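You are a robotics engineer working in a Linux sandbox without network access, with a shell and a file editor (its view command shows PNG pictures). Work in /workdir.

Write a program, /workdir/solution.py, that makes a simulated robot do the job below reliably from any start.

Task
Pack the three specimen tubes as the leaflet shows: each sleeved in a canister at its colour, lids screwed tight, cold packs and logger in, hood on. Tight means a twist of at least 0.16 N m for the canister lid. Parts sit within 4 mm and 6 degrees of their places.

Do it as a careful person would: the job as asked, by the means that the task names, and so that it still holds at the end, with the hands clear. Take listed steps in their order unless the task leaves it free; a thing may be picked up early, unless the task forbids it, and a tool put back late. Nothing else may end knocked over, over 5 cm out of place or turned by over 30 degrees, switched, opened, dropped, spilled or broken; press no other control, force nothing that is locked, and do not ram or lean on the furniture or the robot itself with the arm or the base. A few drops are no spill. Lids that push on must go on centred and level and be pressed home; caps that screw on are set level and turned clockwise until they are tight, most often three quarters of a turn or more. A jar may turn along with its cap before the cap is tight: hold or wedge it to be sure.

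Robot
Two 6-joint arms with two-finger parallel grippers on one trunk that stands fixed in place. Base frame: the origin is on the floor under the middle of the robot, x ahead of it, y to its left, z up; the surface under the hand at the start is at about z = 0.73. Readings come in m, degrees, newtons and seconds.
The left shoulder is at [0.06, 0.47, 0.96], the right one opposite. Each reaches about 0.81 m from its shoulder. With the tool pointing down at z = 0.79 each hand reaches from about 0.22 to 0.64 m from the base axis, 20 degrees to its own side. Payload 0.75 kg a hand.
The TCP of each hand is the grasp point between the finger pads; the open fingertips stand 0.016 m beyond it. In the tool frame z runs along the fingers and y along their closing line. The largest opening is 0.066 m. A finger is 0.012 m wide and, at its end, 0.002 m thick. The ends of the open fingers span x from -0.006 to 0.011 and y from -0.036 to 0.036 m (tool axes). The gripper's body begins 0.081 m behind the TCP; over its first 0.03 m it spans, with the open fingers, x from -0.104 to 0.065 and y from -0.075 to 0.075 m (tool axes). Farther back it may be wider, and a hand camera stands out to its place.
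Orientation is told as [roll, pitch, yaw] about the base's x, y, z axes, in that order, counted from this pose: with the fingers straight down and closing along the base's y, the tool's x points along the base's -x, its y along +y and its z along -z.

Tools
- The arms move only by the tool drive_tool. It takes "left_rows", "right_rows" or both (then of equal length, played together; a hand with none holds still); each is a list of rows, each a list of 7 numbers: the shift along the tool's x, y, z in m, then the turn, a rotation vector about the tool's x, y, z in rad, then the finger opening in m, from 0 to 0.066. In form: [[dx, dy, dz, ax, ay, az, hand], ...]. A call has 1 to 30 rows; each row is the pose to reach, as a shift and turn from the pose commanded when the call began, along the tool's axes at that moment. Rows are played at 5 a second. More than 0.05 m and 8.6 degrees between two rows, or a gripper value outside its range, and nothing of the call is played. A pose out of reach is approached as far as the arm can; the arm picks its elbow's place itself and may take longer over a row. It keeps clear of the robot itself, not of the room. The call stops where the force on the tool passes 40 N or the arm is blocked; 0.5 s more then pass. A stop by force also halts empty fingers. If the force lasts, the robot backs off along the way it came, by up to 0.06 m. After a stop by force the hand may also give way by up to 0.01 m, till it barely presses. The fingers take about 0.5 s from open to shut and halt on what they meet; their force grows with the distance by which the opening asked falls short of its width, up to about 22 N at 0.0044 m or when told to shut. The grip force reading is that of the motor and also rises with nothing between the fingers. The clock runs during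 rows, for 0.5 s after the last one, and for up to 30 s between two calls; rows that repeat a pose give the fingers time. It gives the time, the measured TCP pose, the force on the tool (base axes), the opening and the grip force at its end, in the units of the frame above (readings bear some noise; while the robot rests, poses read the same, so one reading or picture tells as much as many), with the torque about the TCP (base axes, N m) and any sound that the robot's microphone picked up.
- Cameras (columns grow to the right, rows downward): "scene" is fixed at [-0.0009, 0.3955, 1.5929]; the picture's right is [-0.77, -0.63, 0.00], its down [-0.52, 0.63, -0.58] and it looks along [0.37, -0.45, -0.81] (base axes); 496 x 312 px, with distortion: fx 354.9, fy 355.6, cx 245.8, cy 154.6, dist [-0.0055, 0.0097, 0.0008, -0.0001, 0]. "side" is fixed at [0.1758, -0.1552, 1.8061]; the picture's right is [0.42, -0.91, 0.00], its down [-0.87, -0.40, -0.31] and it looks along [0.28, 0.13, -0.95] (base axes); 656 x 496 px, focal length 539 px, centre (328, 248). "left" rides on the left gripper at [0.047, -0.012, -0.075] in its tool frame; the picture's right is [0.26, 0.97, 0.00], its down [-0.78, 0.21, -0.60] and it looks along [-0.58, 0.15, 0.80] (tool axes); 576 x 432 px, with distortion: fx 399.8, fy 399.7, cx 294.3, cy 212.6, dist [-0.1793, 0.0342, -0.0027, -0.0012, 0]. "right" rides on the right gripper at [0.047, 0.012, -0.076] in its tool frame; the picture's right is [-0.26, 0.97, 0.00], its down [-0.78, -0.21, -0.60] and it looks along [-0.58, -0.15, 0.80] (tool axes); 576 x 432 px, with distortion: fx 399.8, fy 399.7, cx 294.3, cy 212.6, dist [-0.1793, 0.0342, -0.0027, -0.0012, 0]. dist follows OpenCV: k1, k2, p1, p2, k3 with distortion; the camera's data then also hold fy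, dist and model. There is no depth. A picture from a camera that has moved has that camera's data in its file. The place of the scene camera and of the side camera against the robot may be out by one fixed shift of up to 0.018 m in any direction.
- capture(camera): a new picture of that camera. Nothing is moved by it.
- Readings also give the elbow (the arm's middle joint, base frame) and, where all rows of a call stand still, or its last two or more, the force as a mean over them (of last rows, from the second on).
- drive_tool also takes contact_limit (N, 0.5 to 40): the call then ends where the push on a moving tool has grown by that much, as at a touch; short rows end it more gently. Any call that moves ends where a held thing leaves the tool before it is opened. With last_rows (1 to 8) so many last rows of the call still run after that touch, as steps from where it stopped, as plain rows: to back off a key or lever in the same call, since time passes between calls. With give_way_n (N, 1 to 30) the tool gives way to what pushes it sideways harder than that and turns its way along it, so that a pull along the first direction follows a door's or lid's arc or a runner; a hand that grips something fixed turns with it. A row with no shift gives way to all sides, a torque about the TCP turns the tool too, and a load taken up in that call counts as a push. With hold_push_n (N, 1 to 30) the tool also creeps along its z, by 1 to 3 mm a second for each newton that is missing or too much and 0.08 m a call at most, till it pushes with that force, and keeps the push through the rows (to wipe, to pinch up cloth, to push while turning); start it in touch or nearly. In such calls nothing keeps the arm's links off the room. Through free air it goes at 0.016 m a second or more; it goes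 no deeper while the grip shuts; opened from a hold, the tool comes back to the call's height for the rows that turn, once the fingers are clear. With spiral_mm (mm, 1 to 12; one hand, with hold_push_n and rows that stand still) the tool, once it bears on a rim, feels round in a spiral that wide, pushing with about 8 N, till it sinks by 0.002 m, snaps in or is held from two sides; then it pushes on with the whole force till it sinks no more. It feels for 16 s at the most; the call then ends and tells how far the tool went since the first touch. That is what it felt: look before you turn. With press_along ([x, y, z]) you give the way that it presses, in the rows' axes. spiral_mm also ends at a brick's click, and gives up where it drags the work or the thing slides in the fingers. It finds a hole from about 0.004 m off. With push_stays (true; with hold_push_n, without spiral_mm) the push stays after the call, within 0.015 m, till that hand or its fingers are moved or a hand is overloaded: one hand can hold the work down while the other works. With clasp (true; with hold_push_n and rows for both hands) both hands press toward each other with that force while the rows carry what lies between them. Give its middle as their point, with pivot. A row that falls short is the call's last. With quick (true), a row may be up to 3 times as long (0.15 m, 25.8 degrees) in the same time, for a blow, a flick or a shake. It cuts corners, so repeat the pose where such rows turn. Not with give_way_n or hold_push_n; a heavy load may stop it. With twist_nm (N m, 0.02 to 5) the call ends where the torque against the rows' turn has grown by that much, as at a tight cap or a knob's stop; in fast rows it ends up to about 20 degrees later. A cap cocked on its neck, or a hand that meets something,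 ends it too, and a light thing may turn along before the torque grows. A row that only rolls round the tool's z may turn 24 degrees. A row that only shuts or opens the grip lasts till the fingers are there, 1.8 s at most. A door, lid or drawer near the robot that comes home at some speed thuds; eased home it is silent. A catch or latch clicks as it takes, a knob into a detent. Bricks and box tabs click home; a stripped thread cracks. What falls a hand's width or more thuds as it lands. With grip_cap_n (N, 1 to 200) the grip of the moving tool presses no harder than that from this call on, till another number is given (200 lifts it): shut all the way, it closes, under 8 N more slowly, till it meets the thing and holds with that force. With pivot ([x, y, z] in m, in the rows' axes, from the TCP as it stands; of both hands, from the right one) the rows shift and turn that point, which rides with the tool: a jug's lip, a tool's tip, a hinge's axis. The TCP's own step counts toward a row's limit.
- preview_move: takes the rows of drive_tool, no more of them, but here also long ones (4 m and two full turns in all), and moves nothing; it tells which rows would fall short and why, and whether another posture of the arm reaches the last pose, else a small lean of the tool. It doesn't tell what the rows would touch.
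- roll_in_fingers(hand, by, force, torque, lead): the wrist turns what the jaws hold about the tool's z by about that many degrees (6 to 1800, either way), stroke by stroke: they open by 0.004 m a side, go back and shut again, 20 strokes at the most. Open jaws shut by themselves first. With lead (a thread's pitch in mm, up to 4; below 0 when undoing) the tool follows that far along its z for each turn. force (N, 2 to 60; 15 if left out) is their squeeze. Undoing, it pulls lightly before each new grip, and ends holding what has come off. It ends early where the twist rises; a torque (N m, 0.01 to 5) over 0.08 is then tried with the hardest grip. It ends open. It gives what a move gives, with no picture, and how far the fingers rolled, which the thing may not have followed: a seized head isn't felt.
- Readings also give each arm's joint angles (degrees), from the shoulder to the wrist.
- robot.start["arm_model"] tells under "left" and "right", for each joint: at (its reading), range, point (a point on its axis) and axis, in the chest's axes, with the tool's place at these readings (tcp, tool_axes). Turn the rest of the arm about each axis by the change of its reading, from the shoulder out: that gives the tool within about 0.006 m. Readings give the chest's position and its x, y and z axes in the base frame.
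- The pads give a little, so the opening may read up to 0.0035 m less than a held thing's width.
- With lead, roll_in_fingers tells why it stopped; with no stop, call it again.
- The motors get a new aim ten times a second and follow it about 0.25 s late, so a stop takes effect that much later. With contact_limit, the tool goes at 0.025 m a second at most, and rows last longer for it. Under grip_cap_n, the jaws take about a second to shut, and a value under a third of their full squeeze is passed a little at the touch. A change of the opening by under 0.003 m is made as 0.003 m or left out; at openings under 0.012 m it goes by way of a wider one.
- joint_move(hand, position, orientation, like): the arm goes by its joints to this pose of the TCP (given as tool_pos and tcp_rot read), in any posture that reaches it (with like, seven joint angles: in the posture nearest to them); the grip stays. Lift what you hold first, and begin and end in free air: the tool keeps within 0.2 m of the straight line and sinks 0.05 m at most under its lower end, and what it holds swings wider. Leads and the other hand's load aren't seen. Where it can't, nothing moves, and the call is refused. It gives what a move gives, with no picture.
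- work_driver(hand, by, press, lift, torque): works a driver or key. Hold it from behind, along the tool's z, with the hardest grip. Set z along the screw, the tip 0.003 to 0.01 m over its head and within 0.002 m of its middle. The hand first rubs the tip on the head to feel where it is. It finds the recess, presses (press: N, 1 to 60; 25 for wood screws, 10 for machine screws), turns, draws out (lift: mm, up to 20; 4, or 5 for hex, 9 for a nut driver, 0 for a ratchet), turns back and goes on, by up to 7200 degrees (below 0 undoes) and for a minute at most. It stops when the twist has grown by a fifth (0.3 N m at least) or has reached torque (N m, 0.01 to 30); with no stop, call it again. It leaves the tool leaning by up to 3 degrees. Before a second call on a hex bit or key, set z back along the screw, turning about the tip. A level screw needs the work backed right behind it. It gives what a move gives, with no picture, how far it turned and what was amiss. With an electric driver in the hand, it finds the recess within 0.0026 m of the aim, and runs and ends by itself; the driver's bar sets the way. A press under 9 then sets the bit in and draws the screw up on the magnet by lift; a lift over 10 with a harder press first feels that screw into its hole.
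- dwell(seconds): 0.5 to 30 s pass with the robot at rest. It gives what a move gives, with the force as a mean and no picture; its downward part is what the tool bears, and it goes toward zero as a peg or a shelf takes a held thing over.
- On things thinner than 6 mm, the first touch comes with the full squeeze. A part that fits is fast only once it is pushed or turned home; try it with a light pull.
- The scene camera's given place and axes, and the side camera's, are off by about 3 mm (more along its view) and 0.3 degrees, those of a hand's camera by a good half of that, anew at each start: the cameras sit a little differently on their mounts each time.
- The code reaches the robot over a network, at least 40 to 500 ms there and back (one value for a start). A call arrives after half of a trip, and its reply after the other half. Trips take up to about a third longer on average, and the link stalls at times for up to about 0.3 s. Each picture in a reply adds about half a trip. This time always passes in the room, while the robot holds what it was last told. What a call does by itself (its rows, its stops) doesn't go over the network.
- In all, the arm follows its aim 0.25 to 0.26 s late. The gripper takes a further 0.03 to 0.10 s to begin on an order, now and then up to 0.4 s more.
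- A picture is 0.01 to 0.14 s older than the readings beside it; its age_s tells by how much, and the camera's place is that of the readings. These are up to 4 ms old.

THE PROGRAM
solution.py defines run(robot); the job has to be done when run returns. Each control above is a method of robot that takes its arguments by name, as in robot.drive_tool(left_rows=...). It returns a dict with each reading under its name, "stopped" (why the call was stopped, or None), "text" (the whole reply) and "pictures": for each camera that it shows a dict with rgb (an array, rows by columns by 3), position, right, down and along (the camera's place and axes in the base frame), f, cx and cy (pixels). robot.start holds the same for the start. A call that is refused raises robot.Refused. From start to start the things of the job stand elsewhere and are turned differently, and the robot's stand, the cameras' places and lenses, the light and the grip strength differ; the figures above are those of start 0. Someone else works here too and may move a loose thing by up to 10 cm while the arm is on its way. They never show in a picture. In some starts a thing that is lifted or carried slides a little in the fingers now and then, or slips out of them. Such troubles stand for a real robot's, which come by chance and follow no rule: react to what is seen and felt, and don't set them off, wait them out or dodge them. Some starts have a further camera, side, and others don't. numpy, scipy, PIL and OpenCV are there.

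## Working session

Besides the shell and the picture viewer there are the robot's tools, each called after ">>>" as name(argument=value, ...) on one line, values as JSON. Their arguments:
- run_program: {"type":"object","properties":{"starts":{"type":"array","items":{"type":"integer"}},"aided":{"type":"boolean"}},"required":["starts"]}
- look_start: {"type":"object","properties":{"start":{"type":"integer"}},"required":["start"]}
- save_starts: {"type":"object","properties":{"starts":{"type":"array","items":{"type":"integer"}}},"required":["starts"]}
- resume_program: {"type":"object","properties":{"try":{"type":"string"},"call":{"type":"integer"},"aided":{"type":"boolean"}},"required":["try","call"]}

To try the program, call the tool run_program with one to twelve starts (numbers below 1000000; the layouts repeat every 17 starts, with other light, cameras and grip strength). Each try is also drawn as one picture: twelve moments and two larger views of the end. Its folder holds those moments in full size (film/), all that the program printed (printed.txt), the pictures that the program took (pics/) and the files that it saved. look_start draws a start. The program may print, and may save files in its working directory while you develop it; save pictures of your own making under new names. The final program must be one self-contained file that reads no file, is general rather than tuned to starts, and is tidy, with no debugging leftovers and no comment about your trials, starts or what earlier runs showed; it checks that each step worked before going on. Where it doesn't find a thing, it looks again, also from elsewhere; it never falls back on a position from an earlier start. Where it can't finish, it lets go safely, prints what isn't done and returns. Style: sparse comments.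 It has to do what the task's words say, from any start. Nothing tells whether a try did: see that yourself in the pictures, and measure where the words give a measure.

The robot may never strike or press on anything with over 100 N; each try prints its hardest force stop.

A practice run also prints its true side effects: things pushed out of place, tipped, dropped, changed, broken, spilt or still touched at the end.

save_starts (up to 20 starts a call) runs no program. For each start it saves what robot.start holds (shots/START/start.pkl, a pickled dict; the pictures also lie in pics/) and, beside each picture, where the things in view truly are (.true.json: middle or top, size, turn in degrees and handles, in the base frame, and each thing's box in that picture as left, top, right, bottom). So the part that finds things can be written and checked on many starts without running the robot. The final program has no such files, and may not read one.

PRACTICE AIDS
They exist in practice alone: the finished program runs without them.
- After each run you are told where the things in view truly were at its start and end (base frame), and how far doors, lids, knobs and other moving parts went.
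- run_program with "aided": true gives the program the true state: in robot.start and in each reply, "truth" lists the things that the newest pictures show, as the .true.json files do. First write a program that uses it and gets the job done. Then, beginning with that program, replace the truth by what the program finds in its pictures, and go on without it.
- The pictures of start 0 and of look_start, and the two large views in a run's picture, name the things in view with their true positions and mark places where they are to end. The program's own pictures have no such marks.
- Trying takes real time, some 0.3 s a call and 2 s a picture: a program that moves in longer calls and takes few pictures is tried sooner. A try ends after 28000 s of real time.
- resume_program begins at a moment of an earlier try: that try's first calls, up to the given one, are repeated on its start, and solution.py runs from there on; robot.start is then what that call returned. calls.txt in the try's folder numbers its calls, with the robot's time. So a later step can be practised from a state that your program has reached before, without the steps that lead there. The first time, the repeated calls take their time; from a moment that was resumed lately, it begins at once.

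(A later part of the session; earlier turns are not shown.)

```bash
cd /workdir && cat src/f_plan.py; cat src/z_dev.py; cat n.sh
```

```text
# ---------------------------------------------------------------- planning

HOVER = 0.014
PLAY = vec(7, 3.5) * MM


def over(x):
    return np.maximum(x, 0) ** 2


def strain(q):
    """How awkward joint angles are; inf for none."""
    a = q / DEG
    cost = (0.5 * over((-48 - a[..., 2]) / 8) + over((28 - a[..., 4]) / 15) + over((a[..., 4] - 100) / 12)
            + 0.6 * (a[..., 3] / 100) ** 2 + (a[..., 5] / 130) ** 4)
    return np.where(np.isnan(cost), np.inf, cost)


class Goal:
    """Where a part is to sit: on the mat, or sunk by depth into the tray or another part.

    It is guided over the last stretch, snug, and may be let go up to drop above its seat.
    """

    def __init__(self, T, depth=0.0, drop=0.0, inside=None, lean=False, snug=None):
        self.T, self.depth, self.drop, self.inside, self.lean = T, depth, drop, inside, lean
        self.snug = depth if snug is None else snug

    def way_out(self, T):
        return T[..., :3, 2] if self.lean else EZ

    def variants(self, kind):
        """Poses at which the part may be let go, how far above its seat they are and what that costs."""
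        found = [(self.T, 0.0, 0.0)]
        for angle in (-3, -5, -7, -9, -11, -13, 3, 5, 7, 9, 11, 13) * self.lean:
            rise = self.depth - min(0.02, 0.005 + 0.0013 / math.tan(abs(angle) * DEG))
            mouth = apply(self.T, (self.depth - kind.half - 0.008) * EZ)
            T = turned(shifted(self.T, rise * EZ), mouth, rot(self.T[:3, 0] * angle * DEG))
            found.append((T, rise, 2 + abs(angle) / 2))
        poses, rises, costs = (np.repeat(column, len(kind.turns), 0) for column in map(np.array, zip(*found)))
        return poses @ np.tile(kind.turns, (len(found), 1, 1)), rises, costs


class Way:
    """One way for an arm to hold a part at a pose."""

    def __init__(self, arm, grip, width, T, opening, goal=None, rise=0.0):
        self.arm, self.grip, self.width, self.T, self.opening = arm, grip, width, T, opening
        self.goal, self.rise = goal, rise


class Ways:
    """For each grip the cheapest way to take a part at a goal or to leave it there.

    floor is a lower bound on each grip's cost, exact once check has tested that grip for collisions.
    """

    def __init__(self, arm, kind, goal, obstacles, grips=None, extra=0.0):
        self.arm, self.goal, self.obstacles = arm, goal, obstacles
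        self.grips, self.widths, costs = grips or (kind.grips, kind.widths, kind.costs / 2)
        self.poses, self.rises, pose_costs = goal.variants(kind)
        tilt = between(np.einsum('vij,gj->gvi', self.poses[:, :3, :3], self.grips[:, :3, 2]), -EZ)
        self.costs = np.full(tilt.shape, np.inf)
        g, v = np.nonzero(tilt < 78 * DEG)
        tools = self.poses[v] @ self.grips[g]
        cost = strain(arm.solve(tools))
        fine = cost < np.inf
        g, v, tools, cost = g[fine], v[fine], tools[fine], cost[fine]
        lifted = shifted(tools, (goal.depth + HOVER - self.rises[v])[:, None] * goal.way_out(self.poses[v]))
        cost = np.maximum(cost, np.maximum(strain(arm.solve(lifted)), strain(arm.solve(backed(tools, 0.04)))))
        self.costs[g, v] = cost + 0.6 * (tilt[g, v] / (45 * DEG)) ** 2 + costs[g] + pose_costs[v] + extra
        self.floor = self.costs.min(1)
        self.best = {}

    def check(self, g):
        self.floor[g], self.best[g] = np.inf, None
        openings = np.minimum(self.widths[g] + 2 * PLAY, FULL_OPEN)
        drops = np.arange(0, self.goal.drop + 1e-6, 0.004)
        order = np.argsort(self.costs[g])
        for batch in np.array_split(order, len(order) // 4 + 1):
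            batch = batch[self.costs[g, batch] < self.floor[g]]
            if not len(batch):
                break
            poses = self.poses[batch, None]
            poses = shifted(poses, drops[:, None] * self.goal.way_out(poses))
            q = self.arm.solve(poses @ self.grips[g])
            shut = clearance(apply(poses @ self.grips[g], finger_points(self.widths[g])), 0.0, self.obstacles, 0.01)
            for k, opening in enumerate(openings):
                room = np.nan_to_num(np.minimum(shut, clearance(*self.arm.spheres(q, opening), self.obstacles, 0.01))) / MM
                cost = self.costs[g, batch, None] + drops / 0.012 + over((6 - room) / 4) + 0.5 * k
                cost[(room < 1.2) | np.isnan(q[..., 0]) | (self.rises[batch, None] * drops > 0)] = np.inf
                i, j = np.unravel_index(cost.argmin(), cost.shape)
                if cost[i, j] < self.floor[g]:
                    self.floor[g] = cost[i, j]
                    self.best[g] = Way(self.arm, self.grips[g], self.widths[g], poses[i, j], opening, self.goal,
                                       self.rises[batch[i]] + drops[j])
                if self.floor[g] < self.costs[g, batch[0]] + 0.5:
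                    break


class InHand:
    """Stands in for the Ways to take a part that an arm already holds."""

    def __init__(self, arm):
        self.arm, self.floor, self.grips = arm, np.zeros(1), inv(arm.hold)[None]
        self.best = {0: Way(arm, inv(arm.hold), arm.width, None, min(arm.width + 0.014, FULL_OPEN))}


def cheapest(tables, bound=np.inf, barred=()):
    """The cost and the ways of the grip that suits all tables best, if that costs less than bound."""
    while True:
        total = sum(table.floor for table in tables)
        total[list(barred)] = np.inf
        g = int(total.argmin())
        if total[g] >= bound:
            return np.inf, None, None
        unchecked = [table for table in tables if g not in table.best]
        if not unchecked:
            return total[g], [table.best[g] for table in tables], g
        unchecked[0].check(g)


def alike(grips, grip):
    return (norm(grips[:, :3, 3] - grip[:3, 3]) < 0.007) & (norm(grips[:, :3, 1:3] - grip[:3, 1:3]).max(1) < 0.15)


def ranked(table, count, bound):
    """The cheapest ways that differ clearly from each other, with their costs."""
    found, barred = [], []
    while len(found) < count:
        cost, ways, _ = cheapest([table], bound, barred)
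        if ways is None:
            break
        found.append((cost, ways[0]))
        barred += list(np.flatnonzero(alike(table.grips, ways[0].grip)))
    return found


class Plan:
    """How to take a part, and then either where to leave it or how to pass it to the other hand."""

    def __init__(self, cost=np.inf, take=None, leave=None, meet=None):
        self.cost, self.take, self.leave, self.meet = cost, take, leave, meet


class Planner:
    def __init__(self, sight, arms):
        self.sight, self.arms = sight, arms
        self.unseen = [Body(slab(ZONE[:, 0] / MM, ZONE[:, 1] / MM, 0, 135, SLATE))]

    def obstacles(self, *without):
        return [b for b in self.sight.fixtures + [LEAFLET] + self.sight.parts + self.unseen if b not in without]

    def where_it_is(self, part):
        """The goal that describes a resting part: depth is how far it has to rise to be free."""
        rises = np.arange(0.01, 0.1, 0.004)
        holders = self.sight.fixtures + [p for p in self.sight.parts if p.placed and p is not part]
        room = clearance(apply(shifted(part.T, rises[:, None] * EZ), part.kind.skin), 0.0, holders)
        return Goal(part.T, rises[np.argmax(room > 0.006)] - 0.004)

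    def spots(self, part):
        """Free places on the mat to stand a part on, the handiest for both arms first."""
        xy = grid(np.arange(-0.16, 0.11, 0.015), np.arange(-0.2, 0.33, 0.015))
        room = clearance(np.c_[xy, np.full(len(xy), 0.021)][:, None], 0.0, self.obstacles(part, MAT, TABLE), 0.08)
        reach = np.max([norm(xy - arm.base[:2, 3]) for arm in self.arms], 0)
        cost = np.where(room > norm(part.shape.hi[:2]) + 0.008, reach - 1.5 * room, np.inf)
        for _ in range(4):
            k = cost.argmin()
            if cost[k] < np.inf:
                for yaw in [0] if part.kind.round else np.arange(0, 360 / len(part.kind.turns), 30) * DEG:
                    yield Goal(pose(np.r_[xy[k], MAT_TOP * MM + part.kind.half], rz(yaw)))
            cost[norm(xy - xy[k]) < 0.06] = np.inf

    def plan(self, part, goal, barred=()):
        """The cheapest start toward a goal: straight, by way of the mat, or from hand to hand."""
        kind, obstacles = part.kind, self.obstacles(part)
        arms = [part.holder] if part.holder else self.arms
        held = part.holder and (inv(part.holder.hold)[None], [part.holder.width], np.zeros(1))
        start = None if held else self.where_it_is(part)
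        takes = {arm: InHand(arm) if held else Ways(arm, kind, start, obstacles) for arm in arms}
        for way in barred:
            if way.arm in takes and not held:
                near = alike(kind.grips, way.grip)
                takes[way.arm].costs[near] += 1
                takes[way.arm].floor[near] += 1
        finals = {arm: Ways(arm, kind, goal, obstacles) for arm in self.arms}
        best = Plan()
        for arm in arms:
            final = Ways(arm, kind, goal, obstacles, held) if held else finals[arm]
            cost, ways, _ = cheapest([takes[arm], final], min(best.cost, 14))
            best = Plan(cost, *ways) if ways else best
        onward = {arm: [finals[arm]] for arm in self.arms}
        if best.cost > kind.detour + 1 and kind is not HOOD:
            for spot in self.spots(part) if kind.stands else ():
                rest = min(cheapest([Ways(arm, kind, spot, obstacles), finals[arm]], 12)[0] for arm in self.arms)
                if rest + kind.detour > best.cost:
                    continue
                for arm in arms:
                    leave = Ways(arm, kind, spot, obstacles, held, rest + kind.detour)
                    cost, ways, _ = cheapest([takes[arm], leave], min(best.cost, 20))
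                    best = Plan(cost, *ways) if ways else best
                if len(onward[arms[0].other]) < 2 and rest < np.inf:
                    for arm in self.arms:
                        onward[arm].append(Ways(arm, kind, spot, obstacles, extra=rest + kind.detour))
                if best.cost < rest + kind.detour + 1.2 < kind.detour + 4:
                    break
            for arm in arms:
                best = self.passing(kind, takes[arm], onward[arm.other], best)
        return best

    def passing(self, kind, takes, onward, best):
        """A plan that passes the part to the other hand, if there is one better than best."""
        toll = 3.0 if not kind.stands else 5.0
        gives = ranked(takes, 40, min(best.cost - toll, 8))
        if not gives:
            return best
        bound = min(best.cost - toll - gives[0][0], 14)
        gets = [found for table in onward for found in ranked(table, 40, bound)]
        giver = takes.arm
        pairs = sorted(((a + b + toll, give, get) for a, give in gives for b, get in gets), key=lambda p: p[0])
        tries = 0
        for cost, give, get in pairs:
            if cost > best.cost - 0.3 or tries > 12:
                break
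            grips = kind.turns @ get.grip
            grips = grips[between(grips[:, :3, 2], give.grip[:3, 2]) > 60 * DEG]
            if not len(grips) or norm(grips[:, :3, 3] - give.grip[:3, 3]).max() < 0.014:
                continue
            pts = apply(grips, np.vstack([finger_points(get.width), finger_points(get.width + 0.014), PALM]))
            room = clearance(pts, 0.0, [Body(gripper_shape(round(w, 3)), give.grip)
                                        for w in (give.width, give.opening)], 0.012) / MM
            if room.max() < 4.5:
                continue
            tries += 1
            awkward, T, k = self.meeting(giver, give.grip, grips[room >= 4.5], over((11 - room[room >= 4.5]) / 5))
            if cost + awkward < best.cost:
                meet = Way(giver.other, grips[room >= 4.5][k], get.width, T, get.width + 0.014)
                best = Plan(cost + awkward, give, meet=meet)
        return best

    def meeting(self, giver, grip, others, costs):
        """The handiest pose in the air for a part in one grip to be taken by one of the others."""
        middle = (giver.base[:3, 3] + giver.other.base[:3, 3]) / 2
        places = vec(middle[0], middle[1], 0) + grid((0.26, 0.33), (-0.06, 0, 0.06), (0.24,))
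        R = leaning(*(grid(np.arange(-20, 141, 20) * -giver.side, np.arange(0, 111, 18), np.arange(-90, 91, 22.5))
                      * DEG).T)
        tools = pose(places[:, None], R).reshape(-1, 4, 4)
        first = giver.solve(tools)
        tools, first = tools[strain(first) < 2], first[strain(first) < 2]
        parts = tools @ inv(grip)
        taking = parts[:, None] @ others
        second = giver.other.solve(taking)
        cost = (strain(first)[:, None] + np.maximum(strain(second), strain(giver.other.solve(backed(taking, 0.07))))
                + costs + 0.15 * between(parts[:, :3, 2], EZ)[:, None] ** 2)
        for i, k in zip(*np.unravel_index(np.argsort(cost, None)[:30], cost.shape)):
            if cost[i, k] == np.inf:
                break
            room = [clearance(*arm.spheres(q, 0.04), self.obstacles(giver.part))
                    for arm, q in ((giver, first[i]), (giver.other, second[i, k]))]
            apart = clearance(giver.other.links(second[i, k]), LINK_RADII, giver.bodies(first[i], 0.04))
            if min(room) > 0.03 and apart > 0.02:
                return cost[i, k] / 2, parts[i], k
        return np.inf, None, None

    def raised(self, arm, q, rise):
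        """A tool pose higher than at q, drawn in as far as the arm needs; None if there is none."""
        T = shifted(arm.tool(q), rise * EZ)
        inward = unit((arm.base[:3, 3] - T[:3, 3]) * (1, 1, 0))
        found = shifted(T, np.arange(0, 1.5 * rise, 0.01)[:, None] * inward)
        found = found[~np.isnan(arm.solve(found)[:, 0])]
        return found[0] if len(found) else None

    def route(self, arm, goal):
        """Rows of joint angles on a free way to goal: straight up, across and straight down; None if there is none."""
        obstacles = self.obstacles(arm.part) + arm.other.bodies()
        load = (arm.hold, arm.part.kind) if arm.part else ()
        opening = arm.width if arm.part else max(arm.width, arm.opening)

        def room(q):
            return clearance(*arm.spheres(q, opening, *load), obstacles, 0.025)

        def climbs(q):
            """Ways up from q, each with its cost and the room at its top."""
            here = room(q)
            found = [(0.0, q[None], here)]
            for rise in (0.025, 0.05, 0.08, 0.12, 0.17, 0.23):
                T = self.raised(arm, q, rise)
                rows = np.full((1, 6), np.nan) if T is None else arm.line(arm.tool(q), T, 0.02)
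                rooms = room(rows) if not np.isnan(rows).any() else [-1]
                if min(rooms) > min(here - 0.002, 0.006):
                    found.append((rise, np.vstack([q, rows]), rooms[-1]))
            return found

        def free(a, b, near_a, near_b):
            q = np.linspace(a, b, 3 + int(np.abs(b - a) @ vec(50, 50, 35, 15, 18, 8)))
            at = arm.tool(q)[:, :3, 3]
            need = np.minimum(near_a - 0.002 + 0.2 * norm(at - at[0]), near_b - 0.002 + 0.2 * norm(at - at[-1]))
            return np.all(room(q) >= np.minimum(need, 0.02))

        if clearance(*arm.spheres(goal, opening, *load), arm.other.bodies()) < 0.004:
            return None
        ups, downs = climbs(arm.q), climbs(goal)
        pairs = sorted(itertools.product(ups, downs), key=lambda p: sum(rise - 6 * min(r, 0.015) for rise, _, r in p))
        for (_, up, a), (_, down, b) in pairs:
            if free(up[-1], down[-1], a, b):
                return np.vstack([up[1:], arm.swing(up[-1], down[-1]), down[-2::-1]])
        for via in (arm.home, self.tucked(arm, goal), self.tucked(arm, arm.q)):
            up = next((rows for _, rows, r in ups if free(rows[-1], via, r, 0.025)), None)
            down = next((rows for _, rows, r in downs if free(via, rows[-1], 0.025, r)), None)
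            if up is not None and down is not None:
                return np.vstack([up[1:], arm.swing(up[-1], via), arm.swing(via, down[-1]), down[-2::-1]])
        return None

    def tucked(self, arm, q):
        return np.r_[q[0], arm.home[1:3], q[3] / 2, (q[4] + arm.home[4]) / 2, q[5]]

    def way_back(self, arm, T, opening, part, others=()):
        """A tool pose clear of a part, from which open fingers slide straight onto it to T."""
        found = []
        for share, length in itertools.product((0, 0.35, 0.7, 1), (0.065, 0.05, 0.035)):
            back = unit(share * EZ - (1 - share) * T[:3, 2]) * length
            q = arm.solve(shifted(T, np.linspace(0.2, 1, 5)[:, None] * back))
            if not np.isnan(q).any():
                spheres = arm.spheres(q, opening)
                room = clearance(*spheres, self.obstacles(part) + list(others), 0.01).min()
                free = clearance(spheres[0][-1], spheres[1], [part], 0.015)
                found.append((share - 25 * length - 400 * room - 100 * free + 0.3 * strain(q[-1]), back))
        if not found:
            raise Setback(f'no room for the {arm.name} hand at the {part.kind.name}')
        return shifted(T, min(found, key=lambda f: f[0])[1])

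    def stroke(self, lid):
        """An arm and its tool poses for the longest handy clockwise turn of a lid."""
        yaws = -np.arange(0, 360, 6) * DEG
        high = (np.abs(apply(LID.grips, vec(2, 0, 4) * MM)[:, 2] - 0.01) < 1e-6) & (LID.costs < 0.1)
        grips = LID.grips[high & (LID.grips[:, 2, 2] < -0.4)]
        tools = pose(lid.at, rz(yaws)) @ grips[:, None]
        runs = []
        for arm in self.arms:
            q = arm.solve(tools)
            cost = np.maximum(strain(q), strain(arm.solve(shifted(tools, 0.03 * EZ))))
            fine = cost < 4
            fine[fine] = clearance(*arm.spheres(q[fine], 0.062), self.obstacles(lid), 0.01) > 3 * MM
            for g, start in zip(*np.nonzero(fine)):
                span = (start + np.arange(26)) % len(yaws)
                smooth = np.r_[True, np.abs(np.diff(q[g, span], axis=0)).max(1) < 20 * DEG]
                span = span[:np.argmin(np.r_[fine[g, span] & smooth, False])]
                price = 3 * between(grips[g, :3, 2], -EZ) + 0.5 * cost[g, span].mean() - len(span) / 4
                runs.append((price, arm, tools[g, span]))
        runs = [run for run in runs if len(run[2]) > 4]
        if not runs:
            raise Setback('no room to turn the lid')
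        return min(runs, key=lambda run: run[0])[1:]

    def vantages(self, arm, target, taste, others=(), distances=(0.2, 0.25, 0.3, 0.36, 0.42)):
        """A few joint angles from which the hand's camera sees target; taste prices direction and distance."""
        outward = target - arm.base[:3, 3]
        turns = grid(np.arange(-75, 76, 15), np.arange(-40, 71, 10), np.arange(-75, 76, 25)) * DEG
        R = leaning(math.atan2(outward[1], outward[0]) + turns[:, 0], turns[:, 1], turns[:, 2])
        views = R @ arm.mount[:3, :3] @ unit(vec(0, -0.1, 1))
        far = np.array(distances)[:, None]
        eyes = target - far[..., None] * views
        q = arm.solve(pose(eyes - R @ arm.mount[:3, 3], R))
        cost = 0.5 * strain(q) + np.nan_to_num(taste(views, far, q) + 0.25 * norm(q - arm.q))
        camera = arm.tool() @ arm.mount
        to = target - camera[:3, 3]
        aimed = between(unit(to), camera[:3, :3] @ unit(vec(0, -0.15, 1))) < 17 * DEG
        cost = np.r_[cost.ravel(), taste(unit(to), norm(to), arm.q) - 0.5 if aimed else np.inf]
        q, eyes = np.vstack([q.reshape(-1, 6), arm.q]), np.vstack([eyes.reshape(-1, 3), camera[:3, 3]])
        order = np.argsort(cost)[:min(np.isfinite(cost).sum(), 1500)]
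        marks, given = target + grid(*[(-0.012, 0.012)] * 3), []
        for batch in np.array_split(order, len(order) // 20 + 1):
            room = clearance(*arm.spheres(q[batch], FULL_OPEN), self.obstacles() + list(others), 0.04)
            for k in batch[room > 0.032]:
                met = trace(list(others) + [LEAFLET] + [p for p in self.sight.parts if p.kind is HOOD and not p.holder
                                                        and norm(p.at[:2] - target[:2]) > 0.14],
                            eyes[k], unit(marks - eyes[k]))[0]
                if np.mean(met < norm(marks - eyes[k]) - 0.015) < 0.3 and all(norm(eyes[k] - e) > 0.05 for e in given):
                    yield arm.q if k == len(q) - 1 else q[k]
                    given.append(eyes[k])
                    if len(given) > 4:
                        return
# ---- dev only
import pickle, time, os, sys
np.set_printoptions(precision=2, suppress=True, linewidth=200)
NOTES = []
def note(*a):
    s = ' '.join(str(x) for x in a); NOTES.append(s)
    if os.environ.get('V'): print(s)
def show(T):
    e = Rotation.from_matrix(T[:3, :3])
    return '(%.1f %.1f %.1f | yaw %.1f tilt %.1f)' % (*(T[:3, 3] / MM), math.atan2(T[1, 0], T[0, 0]) / DEG, between(T[:3, 2], EZ) / DEG)
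def mmdeg(d): return np.round(np.r_[d[:3] / MM, d[3:] / DEG], 1)
def overlay(sight, pic, chosen=None, s=1.5):
    im = cv2.resize(pic.rgb[..., ::-1].copy(), None, fx=s, fy=s, interpolation=cv2.INTER_CUBIC)
    B = sight.bodies(pic, *(chosen or []))
    for ch, col in ((sight.fixtures, (255, 255, 0)), (chosen or sight.parts, (255, 0, 255))):
        if ch:
            for u in Outline(pic, B, ch, 4.0).uv: cv2.circle(im, tuple(np.round(((u + 0.5) * s - 0.5) * 8).astype(int).tolist()), 6, col, -1, cv2.LINE_AA, 3)
    return im
class Rec:
    def __init__(self, robot):
        self.r, self.start, self.Refused, self.log = robot, robot.start, robot.Refused, []
    def __getattr__(self, name):
        def f(**k):
            try: rep = getattr(self.r, name)(**k)
            except self.Refused as e:
                self.log.append((name, k, str(e))); note('REFUSED', name, e); raise
            c = dict(rep); c['pictures'] = {n: {a: b for a, b in p.items() if a != 'rgb'} for n, p in (rep.get('pictures') or {}).items()}
            self.log.append((name, k, c)); NOTES.append('#%d %s %s' % (len(self.log), name, k.get('camera') or rep.get('stopped') or ''))
            return rep
        return f
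class Done(BaseException): pass
class Replay:
    class Refused(Exception): pass
    def __init__(self, folder):
        import glob
        self.start, self.log = pickle.load(open(folder + '/log.pkl', 'rb')); self.i = 0
        files = sorted(glob.glob(folder + '/pics/*.png'), key=lambda f: int(f.split('/')[-1].split('_')[0]))
        files = [f for f in files if not f.split('/')[-1].startswith('000_')]
        self.files = dict(zip([i for i, l in enumerate(self.log) if l[0] == 'capture'], files)); self.stop = 1e9
    def reply(self, i):
        n, k, rep = self.log[i]
        if n == 'capture': rep['pictures'][k['camera']]['rgb'] = cv2.imread(self.files[i])[..., ::-1]
        return rep
    def __getattr__(self, name):
        def f(**k):
            if self.i >= min(len(self.log), self.stop): raise Done('end')
            n, k0, rep = self.log[self.i]
            if n != name or set(k) != set(k0): raise Done('diverged at %d: %s %s vs %s %s' % (self.i + 1, name, list(k), n, list(k0)))
            self.i += 1
            if isinstance(rep, str): raise self.Refused(rep)
            return self.reply(self.i - 1)
        return f
def recorded(main):
    def run(robot):
        import traceback
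        r = Rec(robot); t = time.process_time()
        try: main(r)
        except Exception as e: print('CRASH', repr(e)[:100]); NOTES.append(traceback.format_exc())
        finally:
            pickle.dump((dict(robot.start), r.log), open('log.pkl', 'wb')); open('notes.txt', 'w').write('\n'.join(NOTES) + '\n')
            print('cpu %.0f' % (time.process_time() - t), 'setbacks', sum('SETBACK' in n for n in NOTES))
    return run
if 'run' in globals(): run_final = run; run = recorded(run)
#!/bin/bash
grep -v '^#\|^servo\|^seed\|^homes\|flip\|^calib\|^move\|^found\|^settle\|^at grip' /workdir/runs/$1/notes.txt | sed 's/  */ /g'
```

```bash
cd /workdir && ./n.sh 006_start0 | cut -c1-600 | head -90
```

```text
plan canister 2.1 goal
pick canister right 0.7 222 [ 0.3 0.4 -0.9 0.2 0.2 0.8] (-45.0 176.1 40.1 | yaw 27.3 tilt 0.1)
grasp canister 45.0 None
measure canister 1 0.33 299 [ 2.8 0.6 0. -1. 1.5 -0. ] (-43.9 176.1 58.2 | yaw 27.2 tilt 2.1)
plan canister 1.2 held goal
put canister right 2 (0.0 0.0 61.0 | yaw 90.0 tilt 0.0) rise 4 tilt 37
 inside (0.0 0.1 -0.0 | yaw 0.0 tilt 0.0)
measure canister 2 0.46 392 [-0.1 -2.8 0.4 0.8 -0.6 0.9] (-0.9 -3.0 107.6 | yaw 90.9 tilt 1.0)
 down to 22 miss [-0.25 -0.15 -1.18] [ 0. -0.7 -0.6] None
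 down to 4 miss [-0.03 0.3 1.08] [ 1.3 0.6 -0.8] None
left canister 0.72 288 [-0.1 0.6 -1. 0. 0.4 0.4]
plan lid 2.1 goal
pick lid left 0.63 117 [ 1.7 1.5 0.4 0.8 -0.3 0.3] (-134.1 371.1 33.4 | yaw -0.8 tilt 0.9)
grasp lid 51.0 None
measure lid 1 0.7 116 [ 0.2 0.3 0. -1.4 0.2 0. ] (-136.4 370.6 52.5 | yaw -1.0 tilt 0.2)
plan lid 1.3 held goal
put lid left 2 (-0.1 0.6 105.0 | yaw 0.0 tilt 0.0) rise 0 tilt 41
 inside (-0.1 0.6 56.0 | yaw 90.4 tilt 0.4)
measure lid 2 0.7 165 [ 0.1 0.8 -0.5 1.5 -1.4 -0.3] (-1.3 0.5 162.7 | yaw -0.4 tilt 2.2)
 down to 0 miss [-2.05 0.33 -3.03] [ 3.6 -3.2 0.9] None
left lid 0.66 229 [ 0.6 -1.2 2.5 1. -1.2 0.1]
STROKE 8 0.25 right tilt 0 150 before z 107.2 [([0.454, -0.071, 0.838], -83.0, 0)] w 51.5 g 6.7 [ 2.9 -4.8 -1.6 0.8 0.5 -150. ] [ 0.12 -0.03 -0.02] [ 0. 0.12 -0.01] None ["right joints allow a turn about the tool's z of: [90.0, -250.0]"]
STROKE 8 0.25 right tilt 0 150 before z 105.9 [([0.454, -0.07, 0.837], 127.0, 0)] w 51.0 g 6.9 [ 3.4 -2.8 -1. 0.8 0.3 -150.1] [ 0.08 -0.07 -0.01] [-0.13 0.13 0.03] None ["right joints allow a turn about the tool's z of: [90.0, -250.0]"]
STROKE 8 0.25 right tilt 0 150 before z 104.3 [([0.456, -0.069, 0.836], -21.0, 0)] w 51.0 g 6.8 [ 3.4 -2.3 -1.7 0.8 0.1 -149.8] [ 0.14 -0.03 0. ] [ 0.07 -0.05 0.03] None ["right joints allow a turn about the tool's z of: [90.0, -250.0]"]
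STROKE 8 0.25 right tilt 0 150 before z 103.0 [([0.456, -0.068, 0.834], -170.0, 0)] w 50.5 g 6.2 [ 4.1 -3.8 -1. 0.3 -0.1 -149.6] [ 0.03 -0.08 -0.04] [-0.08 0.12 0.05] None ["right joints allow a turn about the tool's z of: [90.0, -250.0]"]
STROKE 8 0.25 right tilt 0 150 before z 101.9 [([0.456, -0.069, 0.833], 42.0, 0)] w 50.0 g 9.1 [ 4.8 -3.4 -0.6 1. 0.1 -133.7] [-0.05 0.11 0. ] [-0.02 0.1 -0.07] stopped in row 25 (right hand): the torque grew by the amount asked; the commanded pose is now the measured one ["right joints allow a turn about the tool's z of: [110.0, -230.0]", 'stopped in row 25 (right hand): the torque grew by the amount asked; the commanded pose is now the measured one']
STROKE 8 2 right tilt 0 150 before z 100.8 [([0.454, -0.07, 0.832], -83.0, 0)] w 51.2 g 7.2 [ -0.8 0. -3. -0.1 0.3 -148.5] [-0.09 0.04 0.01] [-0.02 0.09 0.18] None ["right joints allow a turn about the tool's z of: [90.0, -250.0]"]
STROKE 12 2 right tilt 0 150 before z 100.8 [([0.456, -0.07, 0.832], -84.0, 0)] w 51.0 g 11.0 [ -7.4 5.7 -0.6 0.1 0.4 -146.8] [-0.18 0.13 0.05] [-0.3 0.04 0.33] None ["right joints allow a turn about the tool's z of: [90.0, -250.0]"]
STROKE 16 2 right tilt 0 150 before z 100.8 [([0.456, -0.069, 0.832], -83.0, 0)] w 51.0 g 0.2 [ 21.1 -13.9 6.7 2.7 -0.1 -137.7] [ 0.13 -0.05 -0.01] [ 0. 0.15 -0.01] stopped in row 24 (right hand): the held thing left the tool; the commanded pose is now the measured one ["right joints allow a turn about the tool's z of: [110.0, -230.0]", 'stopped in row 24 (right hand): the held thing left the tool; the commanded pose is now the measured one']
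STROKE 200 2 right tilt 0 150 before z 100.8 [([0.454, -0.07, 0.832], -84.0, 0)] w 50.8 g 19.7 [ -13.6 13.9 -0.5 0.1 0.9 -147.9] [ 0.11 -0.05 -0.03] [-0.04 -0.28 -0.05] None ["right joints allow a turn about the tool's z of: [90.0, -250.0]"]
plan cold pack 4.9 goal
pick cold pack right 0.5 50 [-0.1 0.4 0.1 -0.1 -0. -1.1] (-96.8 -227.1 45.1 | yaw -90.3 tilt 0.2)
grasp cold pack 17.5 None
SETBACK stopped in row 6 (right hand): the held thing left the tool; the commanded pose is now the measured one
lose cold pack (-96.7 -226.2 72.6 | yaw -90.0 tilt 0.3)
search ['cold pack'] [-0.22 -0.35 0.02 -0.11]
plan cold pack 6.0 goal
pick cold pack right 0.74 57 [-1. -0.4 -0. 0.3 0.4 0.5] (-97.0 -343.8 45.0 | yaw -90.0 tilt 0.4)
gone hood (41.7 -295.1 70.9 | yaw 90.1 tilt 0.1) 0.0 110
lose hood (41.7 -295.1 70.9 | yaw 90.1 tilt 0.1)
SETBACK something has been moved
search ['hood'] [-0.08 -0.42 0.15 -0.18]
plan cold pack 6.7 goal
pick cold pack right 0.7 49 [0. 0.2 0.1 0.1 0. 0.2] (-97.0 -343.6 45.1 | yaw -89.8 tilt 0.5)
gone hood (39.1 -294.2 70.8 | yaw 90.1 tilt 0.8) 0.0 112
lose hood (39.1 -294.2 70.8 | yaw 90.1 tilt 0.8)
SETBACK something has been moved
search ['hood'] [-0.08 -0.41 0.15 -0.17]
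plan cold pack 7.2 meet
pick cold pack right 0.75 43 [ 0.4 0.6 0.1 0. -0. 0.3] (-96.6 -343.1 45.2 | yaw -89.5 tilt 0.5)
gone hood (38.9 -294.4 70.8 | yaw 90.1 tilt 0.9) 0.0 113
lose hood (38.9 -294.4 70.8 | yaw 90.1 tilt 0.9)
SETBACK something has been moved
search ['hood'] [-0.08 -0.41 0.15 -0.17]
plan cold pack 7.1 meet
pick cold pack right 0.68 38 [-0.3 -0.9 0. -0. 0.1 -0.2] (-96.9 -344.0 45.2 | yaw -89.8 tilt 0.6)
grasp cold pack 17.5 None
measure cold pack 1 0.6 35 [ -2.9 -8.2 -8.6 -14.1 -0.8 2.8] (-99.4 -352.2 65.2 | yaw -87.0 tilt 13.9)
plan cold pack 4.2 held meet
measure cold pack 2 0.51 83 [-9.5 0.4 1.1 -0.7 10. 5.8] (-85.2 93.3 206.4 | yaw -13.9 tilt 51.1)
grasp cold pack 17.5 None
measure cold pack 2 0.48 139 [-0.7 -0.9 1.6 -0.8 2.7 1.6] (-85.9 92.1 208.5 | yaw -11.6 tilt 48.9)
plan cold pack 0.6 held goal
put cold pack left 2 (57.0 63.0 57.0 | yaw -90.0 tilt 0.0) rise 0 tilt 38
 inside (0.3 0.1 0.1 | yaw 0.1 tilt 0.2)
measure cold pack 2 0.71 137 [-1.4 0.5 -2.5 -3. 1. -0.9] (55.2 64.9 100.4 | yaw -90.9 tilt 3.1)
 inside (0.4 0.0 0.0 | yaw 0.1 tilt 0.3)
measure cold pack 2 0.62 155 [-0.2 -0.1 0.4 -0.5 -0.5 -0. ] (57.3 64.4 104.9 | yaw -89.7 tilt 0.4)
 down to 22 miss [ 1.25 -1.64 2.91] [-1.5 1. -2.1] None
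 down to 0 miss [ 0.81 -1.07 0.7 ] [ 4.1 -2.6 0.4] None
left cold pack 0.71 144 [ 0. -0.1 -0.8 -0.3 0.4 0.7]
plan cold pack 0.5 goal
pick cold pack right 0.7 62 [-1.1 -0.2 -0.1 -0. -0. 0.6] (-153.0 -343.3 44.9 | yaw -89.6 tilt 0.0)
grasp cold pack 17.5 None
measure cold pack 1 0.48 34 [-2. 0.6 -3.1 3.1 -0.2 -1. ] (-155.3 -343.4 70.2 | yaw -90.6 tilt 3.3)
plan cold pack 1.8 held goal
put cold pack right 2 (-57.0 63.0 57.0 | yaw 90.0 tilt 0.0) rise 0 tilt 3
 inside (0.8 0.2 0.1 | yaw 0.3 tilt 0.4)
measure cold pack 2 0.62 139 [ -1.9 0.7 -14.2 3.4 -0.7 1.7] (-58.4 63.9 92.6 | yaw 91.9 tilt 3.6)
 inside (0.9 0.4 0.1 | yaw 0.4 tilt 0.4)
measure cold pack 2 0.57 159 [ 0. -0.1 -0.1 0.2 -0.3 0.1] (-56.1 62.7 105.5 | yaw 90.0 tilt 0.5)
 down to 22 miss [0.2 0.45 2.7 ] [ 0.9 1.5 -2.7] None
 down to 0 miss [0.21 0.55 0.18] [-0.1 -0.2 -0.9] None
left cold pack 0.62 140 [-0. -0.5 -0.2 0.1 0.2 -0.4]
plan logger 2.2 goal
pick logger right 0.37 99 [ 0.2 -0.9 -0.7 -0. 0.4 1.2] (-154.9 -60.5 45.3 | yaw -90.5 tilt 0.4)
grasp logger 25.0 None
measure logger 1 0.42 26 [ -1.1 1.7 -14.1 0.8 0.7 -0.2] (-157.0 -58.0 58.6 | yaw -90.6 tilt 1.7)
plan logger 0.7 held goal
put logger right 2 (-57.0 0.0 66.0 | yaw -90.0 tilt 0.0) rise 8 tilt 1
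```

```bash
cd /workdir && ls runs/006_start0 runs/006_start0/film; ./n.sh 006_start2 | grep STROKE | cut -c1-500; ./n.sh 006_start9 | grep STROKE | cut -c1-500
```

```text
runs/006_start0:
calls.txt
film
film.png
log.pkl
notes.txt
pics
printed.txt
solution.py

runs/006_start0/film:
00_0s.png
01_25s.png
02_72s.png
03_103s.png
04_150s.png
05_223s.png
06_284s.png
07_396s.png
08_504s.png
09_637s.png
10_892s.png
11_961s.png
STROKE 8 0.25 right tilt 0 150 before z 107.0 [([0.504, -0.121, 0.838], -135.0, 0)] w 50.8 g 6.3 [ 2.1 -1.3 1.4 0. -0.2 -149.5] [-0.02 -0.03 -0.02] [ 0.14 -0.11 0.01] None ["right joints allow a turn about the tool's z of: [100.0, -250.0]"]
STROKE 8 0.25 right tilt 0 150 before z 105.8 [([0.505, -0.12, 0.837], 75.0, 0)] w 50.8 g 6.5 [ 2.3 -1.8 -0.8 0.4 -0.1 -149.6] [ 0.15 -0.12 0.01] [ 0.05 -0.08 0. ] None ["right joints allow a turn about the tool's z of: [100.0, -250.0]"]
STROKE 8 0.25 right tilt 0 150 before z 104.4 [([0.505, -0.12, 0.836], -74.0, 0)] w 51.2 g 7.5 [ 2.7 -2.6 0.8 0.3 -0.1 -149.9] [-0.06 0.1 0.02] [0.02 0. 0.03] None ["right joints allow a turn about the tool's z of: [100.0, -250.0]"]
STROKE 8 0.25 right tilt 0 150 before z 103.2 [([0.505, -0.12, 0.834], 137.0, 0)] w 51.2 g 6.7 [ 2.6 -3.1 -1.3 0.4 -0.1 -149.8] [ 0.11 -0.08 0.01] [ 0.08 -0.03 0.04] None ["right joints allow a turn about the tool's z of: [100.0, -250.0]"]
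STROKE 8 0.25 right tilt 0 150 before z 101.9 [([0.505, -0.12, 0.833], -13.0, 0)] w 51.2 g 8.1 [ 1.4 -1.5 -1.6 0.1 -0.5 -148. ] [ 0.19 -0.14 0.02] [ 0.05 -0.01 0.3 ] None ["right joints allow a turn about the tool's z of: [100.0, -250.0]"]
STROKE 8 2 right tilt 0 150 before z 100.9 [([0.505, -0.12, 0.832], -135.0, 0)] w 51.2 g 5.7 [ -0. 1. 0.2 -0.2 -0.5 -148.1] [-0.02 0.01 0.02] [ 0.07 -0.03 0.16] None ["right joints allow a turn about the tool's z of: [100.0, -250.0]"]
STROKE 12 2 right tilt 0 150 before z 101.0 [([0.504, -0.119, 0.832], -135.0, 0)] w 50.4 g 4.3 [ -10.8 14.3 3.6 0.5 0.7 -147.9] [-0.05 0.09 0. ] [ 0. 0.02 -0.01] stopped in row 27 (right hand): the held thing left the tool; the commanded pose is now the measured one ["right joints allow a turn about the tool's z of: [100.0, -250.0]", 'stopped in row 27 (right hand): the held thing left the tool; the commanded pose is now the measured one']
STROKE 16 2 right tilt 0 150 before z 100.9 [([0.505, -0.121, 0.832], -135.0, 0)] w 50.6 g 21.9 [ 13.8 -12.7 8. 1.9 -0.4 -124.9] [-0.1 0.17 0.03] [-0.05 0.2 -0.02] stopped in row 22 (right hand): the held thing left the tool; the commanded pose is now the measured one ["right joints allow a turn about the tool's z of: [120.0, -220.0]", 'stopped in row 22 (right hand): the held thing left the tool; the commanded pose is now the measured one']
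STROKE 200 2 right tilt 0 150 before z 100.8 [([0.504, -0.119, 0.832], -134.0, 0)] w 50.4 g 19.7 [ 9.1 -2.8 7.5 2.2 -0.3 -98.1] [ 0.13 -0.04 0. ] [-0.04 0.1 -0.01] stopped in row 18 (right hand): the held thing left the tool; the commanded pose is now the measured one ["right joints allow a turn about the tool's z of: [150.0, -190.0]", 'stopped in row 18 (right hand): the held thing left the tool; the commanded pose is now the measured one']
STROKE 8 0.25 right tilt 14 144 before z 107.5 [([0.505, -0.07, 0.838], -33.0, 0)] w 51.4 g 6.7 [ 1.4 -0.1 0.5 0.1 0.1 -143.7] [ 0.16 -0.14 -0.07] [0.03 0.09 0.03] None ["right joints allow a turn about the tool's z of: [90.0, -250.0]"]
STROKE 8 0.25 right tilt 14 144 before z 106.4 [([0.505, -0.07, 0.837], -175.0, 0)] w 50.3 g 5.6 [ 0.6 0. 1. -0.1 -0.1 -143.6] [ 0. -0.1 -0.07] [ 0.11 -0.18 0.08] None ["right joints allow a turn about the tool's z of: [90.0, -250.0]"]
STROKE 8 0.25 right tilt 14 144 before z 105.4 [([0.505, -0.07, 0.836], 44.0, 0)] w 50.7 g 5.5 [ 2. -2.6 -2.6 0.7 0.6 -144.2] [ 0.02 -0.13 -0.04] [ 0.09 -0.08 0.04] None ["right joints allow a turn about the tool's z of: [90.0, -250.0]"]
STROKE 8 0.25 right tilt 14 144 before z 104.2 [([0.505, -0.07, 0.834], -102.0, 0)] w 51.4 g 7.0 [ 2.1 -1.9 -1.5 0.3 -0.1 -143.8] [-0.06 0.13 0.07] [ 0.13 -0.2 0.11] None ["right joints allow a turn about the tool's z of: [90.0, -250.0]"]
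STROKE 8 0.25 right tilt 14 144 before z 103.0 [([0.505, -0.07, 0.833], 115.0, 0)] w 51.4 g 6.5 [ 1.1 0.1 0.3 0.2 -0.3 -143.5] [ 0.09 -0.23 0.02] [ 0.15 -0.17 0.12] None ["right joints allow a turn about the tool's z of: [90.0, -250.0]"]
STROKE 8 2 right tilt 14 144 before z 101.9 [([0.505, -0.07, 0.832], -21.0, 0)] w 50.3 g 6.9 [ -0. 0.7 3.8 -0.7 -0.5 -142.2] [-0.01 0.08 0.03] [ 0.05 -0.09 0.25] None ["right joints allow a turn about the tool's z of: [90.0, -250.0]"]
STROKE 12 2 right tilt 14 144 before z 101.8 [([0.505, -0.07, 0.832], -33.0, 0)] w 51.4 g 1.2 [ 22. -20.1 3.4 1.5 -0.6 -139.9] [0.01 0.04 0. ] [-0.07 0.18 -0.1 ] stopped in row 25 (right hand): the held thing left the tool; the commanded pose is now the measured one ["right joints allow a turn about the tool's z of: [100.0, -240.0]", 'stopped in row 25 (right hand): the held thing left the tool; the commanded pose is now the measured one']
STROKE 16 2 right tilt 14 144 before z 101.5 [([0.504, -0.07, 0.832], -32.0, 0)] w 51.1 g 21.5 [ 25.7 -17.9 7.5 3.3 -0.2 -129.7] [-0.17 0.06 0.02] [-0.05 0.03 -0.02] stopped in row 23 (right hand): the held thing left the tool; the commanded pose is now the measured one ["right joints allow a turn about the tool's z of: [110.0, -230.0]", 'stopped in row 23 (right hand): the held thing left the tool; the commanded pose is now the measured one']
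STROKE 200 2 right tilt 14 144 before z 106.2 [([0.501, -0.071, 0.837], -33.0, 3)] w 51.1 g 21.4 [ 16.3 -4.6 15.4 3.4 0. -113. ] [-0.06 0.15 0.05] [-0.22 0.13 -0.07] stopped in row 20 (right hand): the held thing left the tool; the commanded pose is now the measured one ["right joints allow a turn about the tool's z of: [120.0, -220.0]", 'stopped in row 20 (right hand): the held thing left the tool; the commanded pose is now the measured one']
```

```bash
cd /workdir && ./n.sh 006_start0 | cut -c1-200 | tail -n +91; echo ======; ./n.sh 006_start2 | grep -v STROKE | cut -c1-200 | tail -n +16
```

```text
 inside (1.0 0.4 0.1 | yaw 0.3 tilt 0.4)
measure logger 2 0.4 121 [-2.5 1. -1. -0.2 5.1 -0.6] (-59.8 0.6 107.3 | yaw -90.6 tilt 5.1)
 inside (1.0 0.4 0.1 | yaw 0.3 tilt 0.4)
measure logger 2 0.34 136 [ 2.1 -0.4 0.9 0.2 -4.4 0.5] (-54.6 0.4 108.7 | yaw -89.3 tilt 4.7)
 inside (1.0 0.4 0.1 | yaw 0.3 tilt 0.4)
measure logger 2 0.4 137 [-2.6 0.4 -1.2 -0.3 5.1 -0.5] (-59.8 1.0 107.4 | yaw -90.4 tilt 5.1)
 down to 22 miss [ 0.35 1.19 -0.14] [ 0.5 1.6 -0.1] None
 down to 8 miss [ 3.85 -3.11 -5.7 ] [-3.9 -2.5 2.4] None
left logger 0.31 124 [ 0.3 -0. -0.8 -0.7 0.8 0.2]
plan hood 0.4 goal
pick hood right 0.0 169 [ 1. -2.4 -0. 1. -0.3 -0.4] (40.0 -296.8 70.9 | yaw -90.3 tilt 1.4)
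lose hood (39.0 -294.4 70.9 | yaw -89.9 tilt 0.8)
SETBACK the hood is no longer where it was
search ['hood'] [-0.08 -0.41 0.15 -0.17]
plan hood 1.1 goal
pick hood right 0.0 178 [ 0.1 -0.4 -0.9 -1.2 -0.7 0.6] (39.7 -294.7 69.9 | yaw 90.6 tilt 1.0)
lose hood (39.6 -294.3 70.8 | yaw 90.0 tilt 0.8)
SETBACK the hood is no longer where it was
search ['hood'] [-0.08 -0.41 0.15 -0.17]
plan hood 1.3 goal
pick hood right 0.0 169 [ 0.6 -0.8 -0. 0.1 0.6 0.3] (40.2 -295.7 70.8 | yaw 90.4 tilt 1.4)
lose hood (39.6 -294.9 70.9 | yaw 90.1 tilt 0.8)
SETBACK the hood is no longer where it was
search ['hood'] [-0.08 -0.41 0.15 -0.17]
plan hood 1.4 goal
pick hood right 0.0 188 [-0.3 -1.4 -1.1 -1.1 -0.7 0.6] (39.4 -295.8 69.8 | yaw 90.7 tilt 0.7)
lose hood (39.7 -294.4 70.9 | yaw 90.1 tilt 0.8)
SETBACK the hood is no longer where it was
search ['hood'] [-0.08 -0.41 0.15 -0.17]
plan hood 1.4 goal
pick hood right 0.0 170 [ 0.6 -0.3 0.1 0.3 0.6 0.2] (40.2 -295.1 70.9 | yaw 90.3 tilt 1.3)
lose hood (39.7 -294.8 70.9 | yaw 90.1 tilt 0.7)
SETBACK the hood is no longer where it was
search ['hood'] [-0.08 -0.41 0.15 -0.17]
plan hood 1.4 goal
pick hood right 0.0 177 [-0.3 -0.9 -1.2 -1.5 -0.8 0.7] (39.4 -295.1 69.7 | yaw 90.8 tilt 1.1)
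lose hood (39.7 -294.3 70.9 | yaw 90.1 tilt 0.8)
SETBACK the hood is no longer where it was
Traceback (most recent call last):
 File "solution.py", line 2047, in run
 try: main(r)
 ~~~~^^^
 File "solution.py", line 2074, in main
 J.bring(HOOD, Goal(seat((0, 0), HOOD, LEDGE, ACROSS), .09, 0, tray, snug=.015))
 ~~~~~~~^^^^^^^^^^^^^^^^^^^^^^^^^^^^^^^^^^^^^^^^^^^^^^^^^^^^^^^^^^^^^^^^^^^^^^^^
 File "solution.py", line 1973, in bring
 self.pick(part, plan.take)
 ~~~~~~~~~^^^^^^^^^^^^^^^^^
 File "solution.py", line 1833, in pick
 raise Setback(f'the {part.kind.name} is no longer where it was')
<run_path>.Setback: the hood is no longer where it was

======
pick lid left 0.73 155 [ 0.2 -1. -0.1 0.7 0.1 0.3] (-133.8 401.1 33.0 | yaw 1.3 tilt 0.9)
grasp lid 49.2 None
measure lid 1 0.7 159 [-0.1 0.5 0.3 0.2 -0.4 -0.1] (-134.7 401.5 52.8 | yaw 1.2 tilt 1.3)
plan lid 1.8 held goal
put lid left 2 (-0.0 0.4 105.0 | yaw 75.0 tilt 0.0) rise 0 tilt 56
 inside (0.1 0.8 56.0 | yaw -0.0 tilt 1.2)
measure lid 2 0.7 211 [-0.2 0.9 0.7 0.4 0.3 -0. ] (-0.2 0.4 162.6 | yaw 75.2 tilt 0.2)
 down to 0 miss [-0.04 0.56 -4.49] [-3.9 9.2 0.5] None
left lid 0.74 305 [ 0.2 -1.3 2.7 1.3 0.4 0. ]
plan cold pack 10.8 meet
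pick cold pack right 0.67 254 [ 1.3 -0.5 -0.3 -0.2 0.2 0.3] (-156.5 -479.3 8.6 | yaw -2.4 tilt 89.7)
grasp cold pack 65.2 None
measure cold pack 1 0.5 339 [ 5. -0.5 0.4 0.4 2.8 -0.6] (-152.6 -480.7 26.6 | yaw -2.8 tilt 90.0)
plan cold pack 9.6 held meet
measure cold pack 2 0.62 297 [-0.6 -1.5 0.1 -0.3 -0.3 2.5] (-166.1 129.1 239.7 | yaw 69.6 tilt 0.4)
grasp cold pack 17.2 None
measure cold pack 2 0.44 230 [ 6.9 5.3 -1.1 -0.8 -5.2 -0. ] (-169.1 131.3 239.4 | yaw 67.9 tilt 5.0)
plan cold pack 7.2 held goal
put cold pack left 2 (53.9 63.0 76.2 | yaw 90.0 tilt 7.0) rise 19 tilt 57
 inside (0.1 0.0 -0.0 | yaw 0.1 tilt 0.1)
measure cold pack 2 0.76 122 [-5.9 -6.6 -1. -1.9 4.9 -1.1] (45.3 57.6 103.3 | yaw 89.2 tilt 2.6)
 inside (0.2 -0.0 -0.1 | yaw 0.2 tilt 0.1)
measure cold pack 2 0.7 156 [-0.4 0.4 0. 0.4 1.1 0.6] (49.9 62.8 101.2 | yaw 90.6 tilt 5.8)
 down to 22 miss [-0.94 -0.63 -0.49] [-6. 3.5 -0.1] None
 down to 19 miss [-0.59 -0.56 0.83] [ 3.3 -1.6 0.6] None
left cold pack 0.73 188 [ 0.4 -0.2 -0.7 0.2 0.7 0.2]
plan cold pack 0.6 goal
pick cold pack right 0.64 67 [ 0.2 -0.9 0.1 0. -0. 0.8] (-97.1 -228.1 45.1 | yaw -89.4 tilt 0.1)
grasp cold pack 17.2 None
measure cold pack 1 0.55 56 [ 3.2 2.5 -12.8 0.2 0.1 1.9] (-95.3 -226.5 58.5 | yaw -87.8 tilt 0.1)
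plan cold pack 0.0 held goal
put cold pack right 2 (-57.0 63.0 57.0 | yaw -90.0 tilt 0.0) rise 0 tilt 0
 inside (0.2 0.1 -0.0 | yaw 0.1 tilt 0.1)
measure cold pack 2 0.42 194 [ 0.6 -3.2 1.6 -1.2 -1.3 -1.7] (-55.9 58.3 109.0 | yaw -91.9 tilt 2.0)
 inside (0.3 0.2 -0.0 | yaw 0.1 tilt 0.1)
measure cold pack 2 0.37 157 [ 0.3 -0. 1.5 0.6 -1.4 -1.1] (-57.3 62.4 107.4 | yaw -91.4 tilt 1.4)
 down to 22 miss [-1.72 0.44 -1.58] [ 0.4 -0.6 -1. ] None
 down to 0 miss [-3.79 2.81 0.03] [ 4.7 4.5 -1.1] None
left cold pack 0.67 167 [-0.6 -1.4 0.4 -0.1 -0.4 0.2]
plan logger 2.2 goal
pick logger right 0.32 103 [-0.9 -0.1 -0.4 0.1 0.1 -2.2] (-155.8 -60.2 45.6 | yaw -92.4 tilt 0.1)
grasp logger 25.2 None
measure logger 1 0.4 37 [-4.5 1.6 -1.4 0.5 -0.6 0.9] (-160.7 -58.6 71.6 | yaw -91.7 tilt 0.7)
plan logger 1.7 held goal
put logger right 2 (-57.0 0.0 78.0 | yaw -90.0 tilt 0.0) rise 20 tilt 1
 inside (0.3 0.3 0.2 | yaw 0.2 tilt 0.2)
measure logger 2 0.4 113 [ 1.8 0.7 -14.8 0.1 6.3 0.1] (-53.5 1.0 91.7 | yaw -90.1 tilt 6.1)
 inside (0.3 0.3 0.2 | yaw 0.2 tilt 0.2)
measure logger 2 0.32 142 [-0.6 0.5 -6.1 1.5 3.1 -0.1] (-58.0 0.2 100.0 | yaw -90.2 tilt 3.4)
 inside (0.3 0.3 0.2 | yaw 0.2 tilt 0.2)
measure logger 2 0.28 166 [-1.9 1. 0.2 1.5 5.8 0.3] (-58.2 -0.0 104.8 | yaw -89.8 tilt 6.2)
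 down to 22 miss [ 1.04 -0.64 -0.6 ] [ 1.2 1.1 -1. ] None
 down to 20 miss [1.01 0.37 1.1 ] [ 0.7 1.7 -0.5] None
left logger 0.19 153 [ 0.7 1.1 0. -1.4 1.2 -0. ]
lose logger (-56.4 1.0 58.0 | yaw -90.0 tilt 1.8)
SETBACK the logger is not where it was left
search ['logger'] [-0.18 -0.02 0.06 0.12]
search ['logger'] [-0.18 -0.12 0.06 0.02]
plan logger 7.1 meet
pick logger right 0.47 196 [ 0.2 -1.1 -1.7 0.4 0.3 -0.2] (-156.9 0.3 14.3 | yaw -91.2 tilt 90.3)
grasp logger 0.0 None
lose logger (-156.9 0.3 14.3 | yaw -91.2 tilt 90.3)
SETBACK missed the logger
search ['logger'] [-0.28 -0.02 -0.04 0.12]
SETBACK no logger can be brought
SETBACK no logger can be brought
SETBACK no logger can be brought
SETBACK no logger can be brought
Traceback (most recent call last):
 File "solution.py", line 2047, in run
 try: main(r)
 ~~~~^^^
 File "solution.py", line 2071, in main
 J.bring(LOGGER, Goal(seat(LOGGER_SLOT, LOGGER, TRAY_FLOOR, ACROSS), .035, .02, tray))
 ~~~~~~~^^^^^^^^^^^^^^^^^^^^^^^^^^^^^^^^^^^^^^^^^^^^^^^^^^^^^^^^^^^^^^^^^^^^^^^^^^^^^^
 File "solution.py", line 1970, in bring
 raise Setback(f'no {kind.name} can be brought')
<run_path>.Setback: no logger can be brought
```

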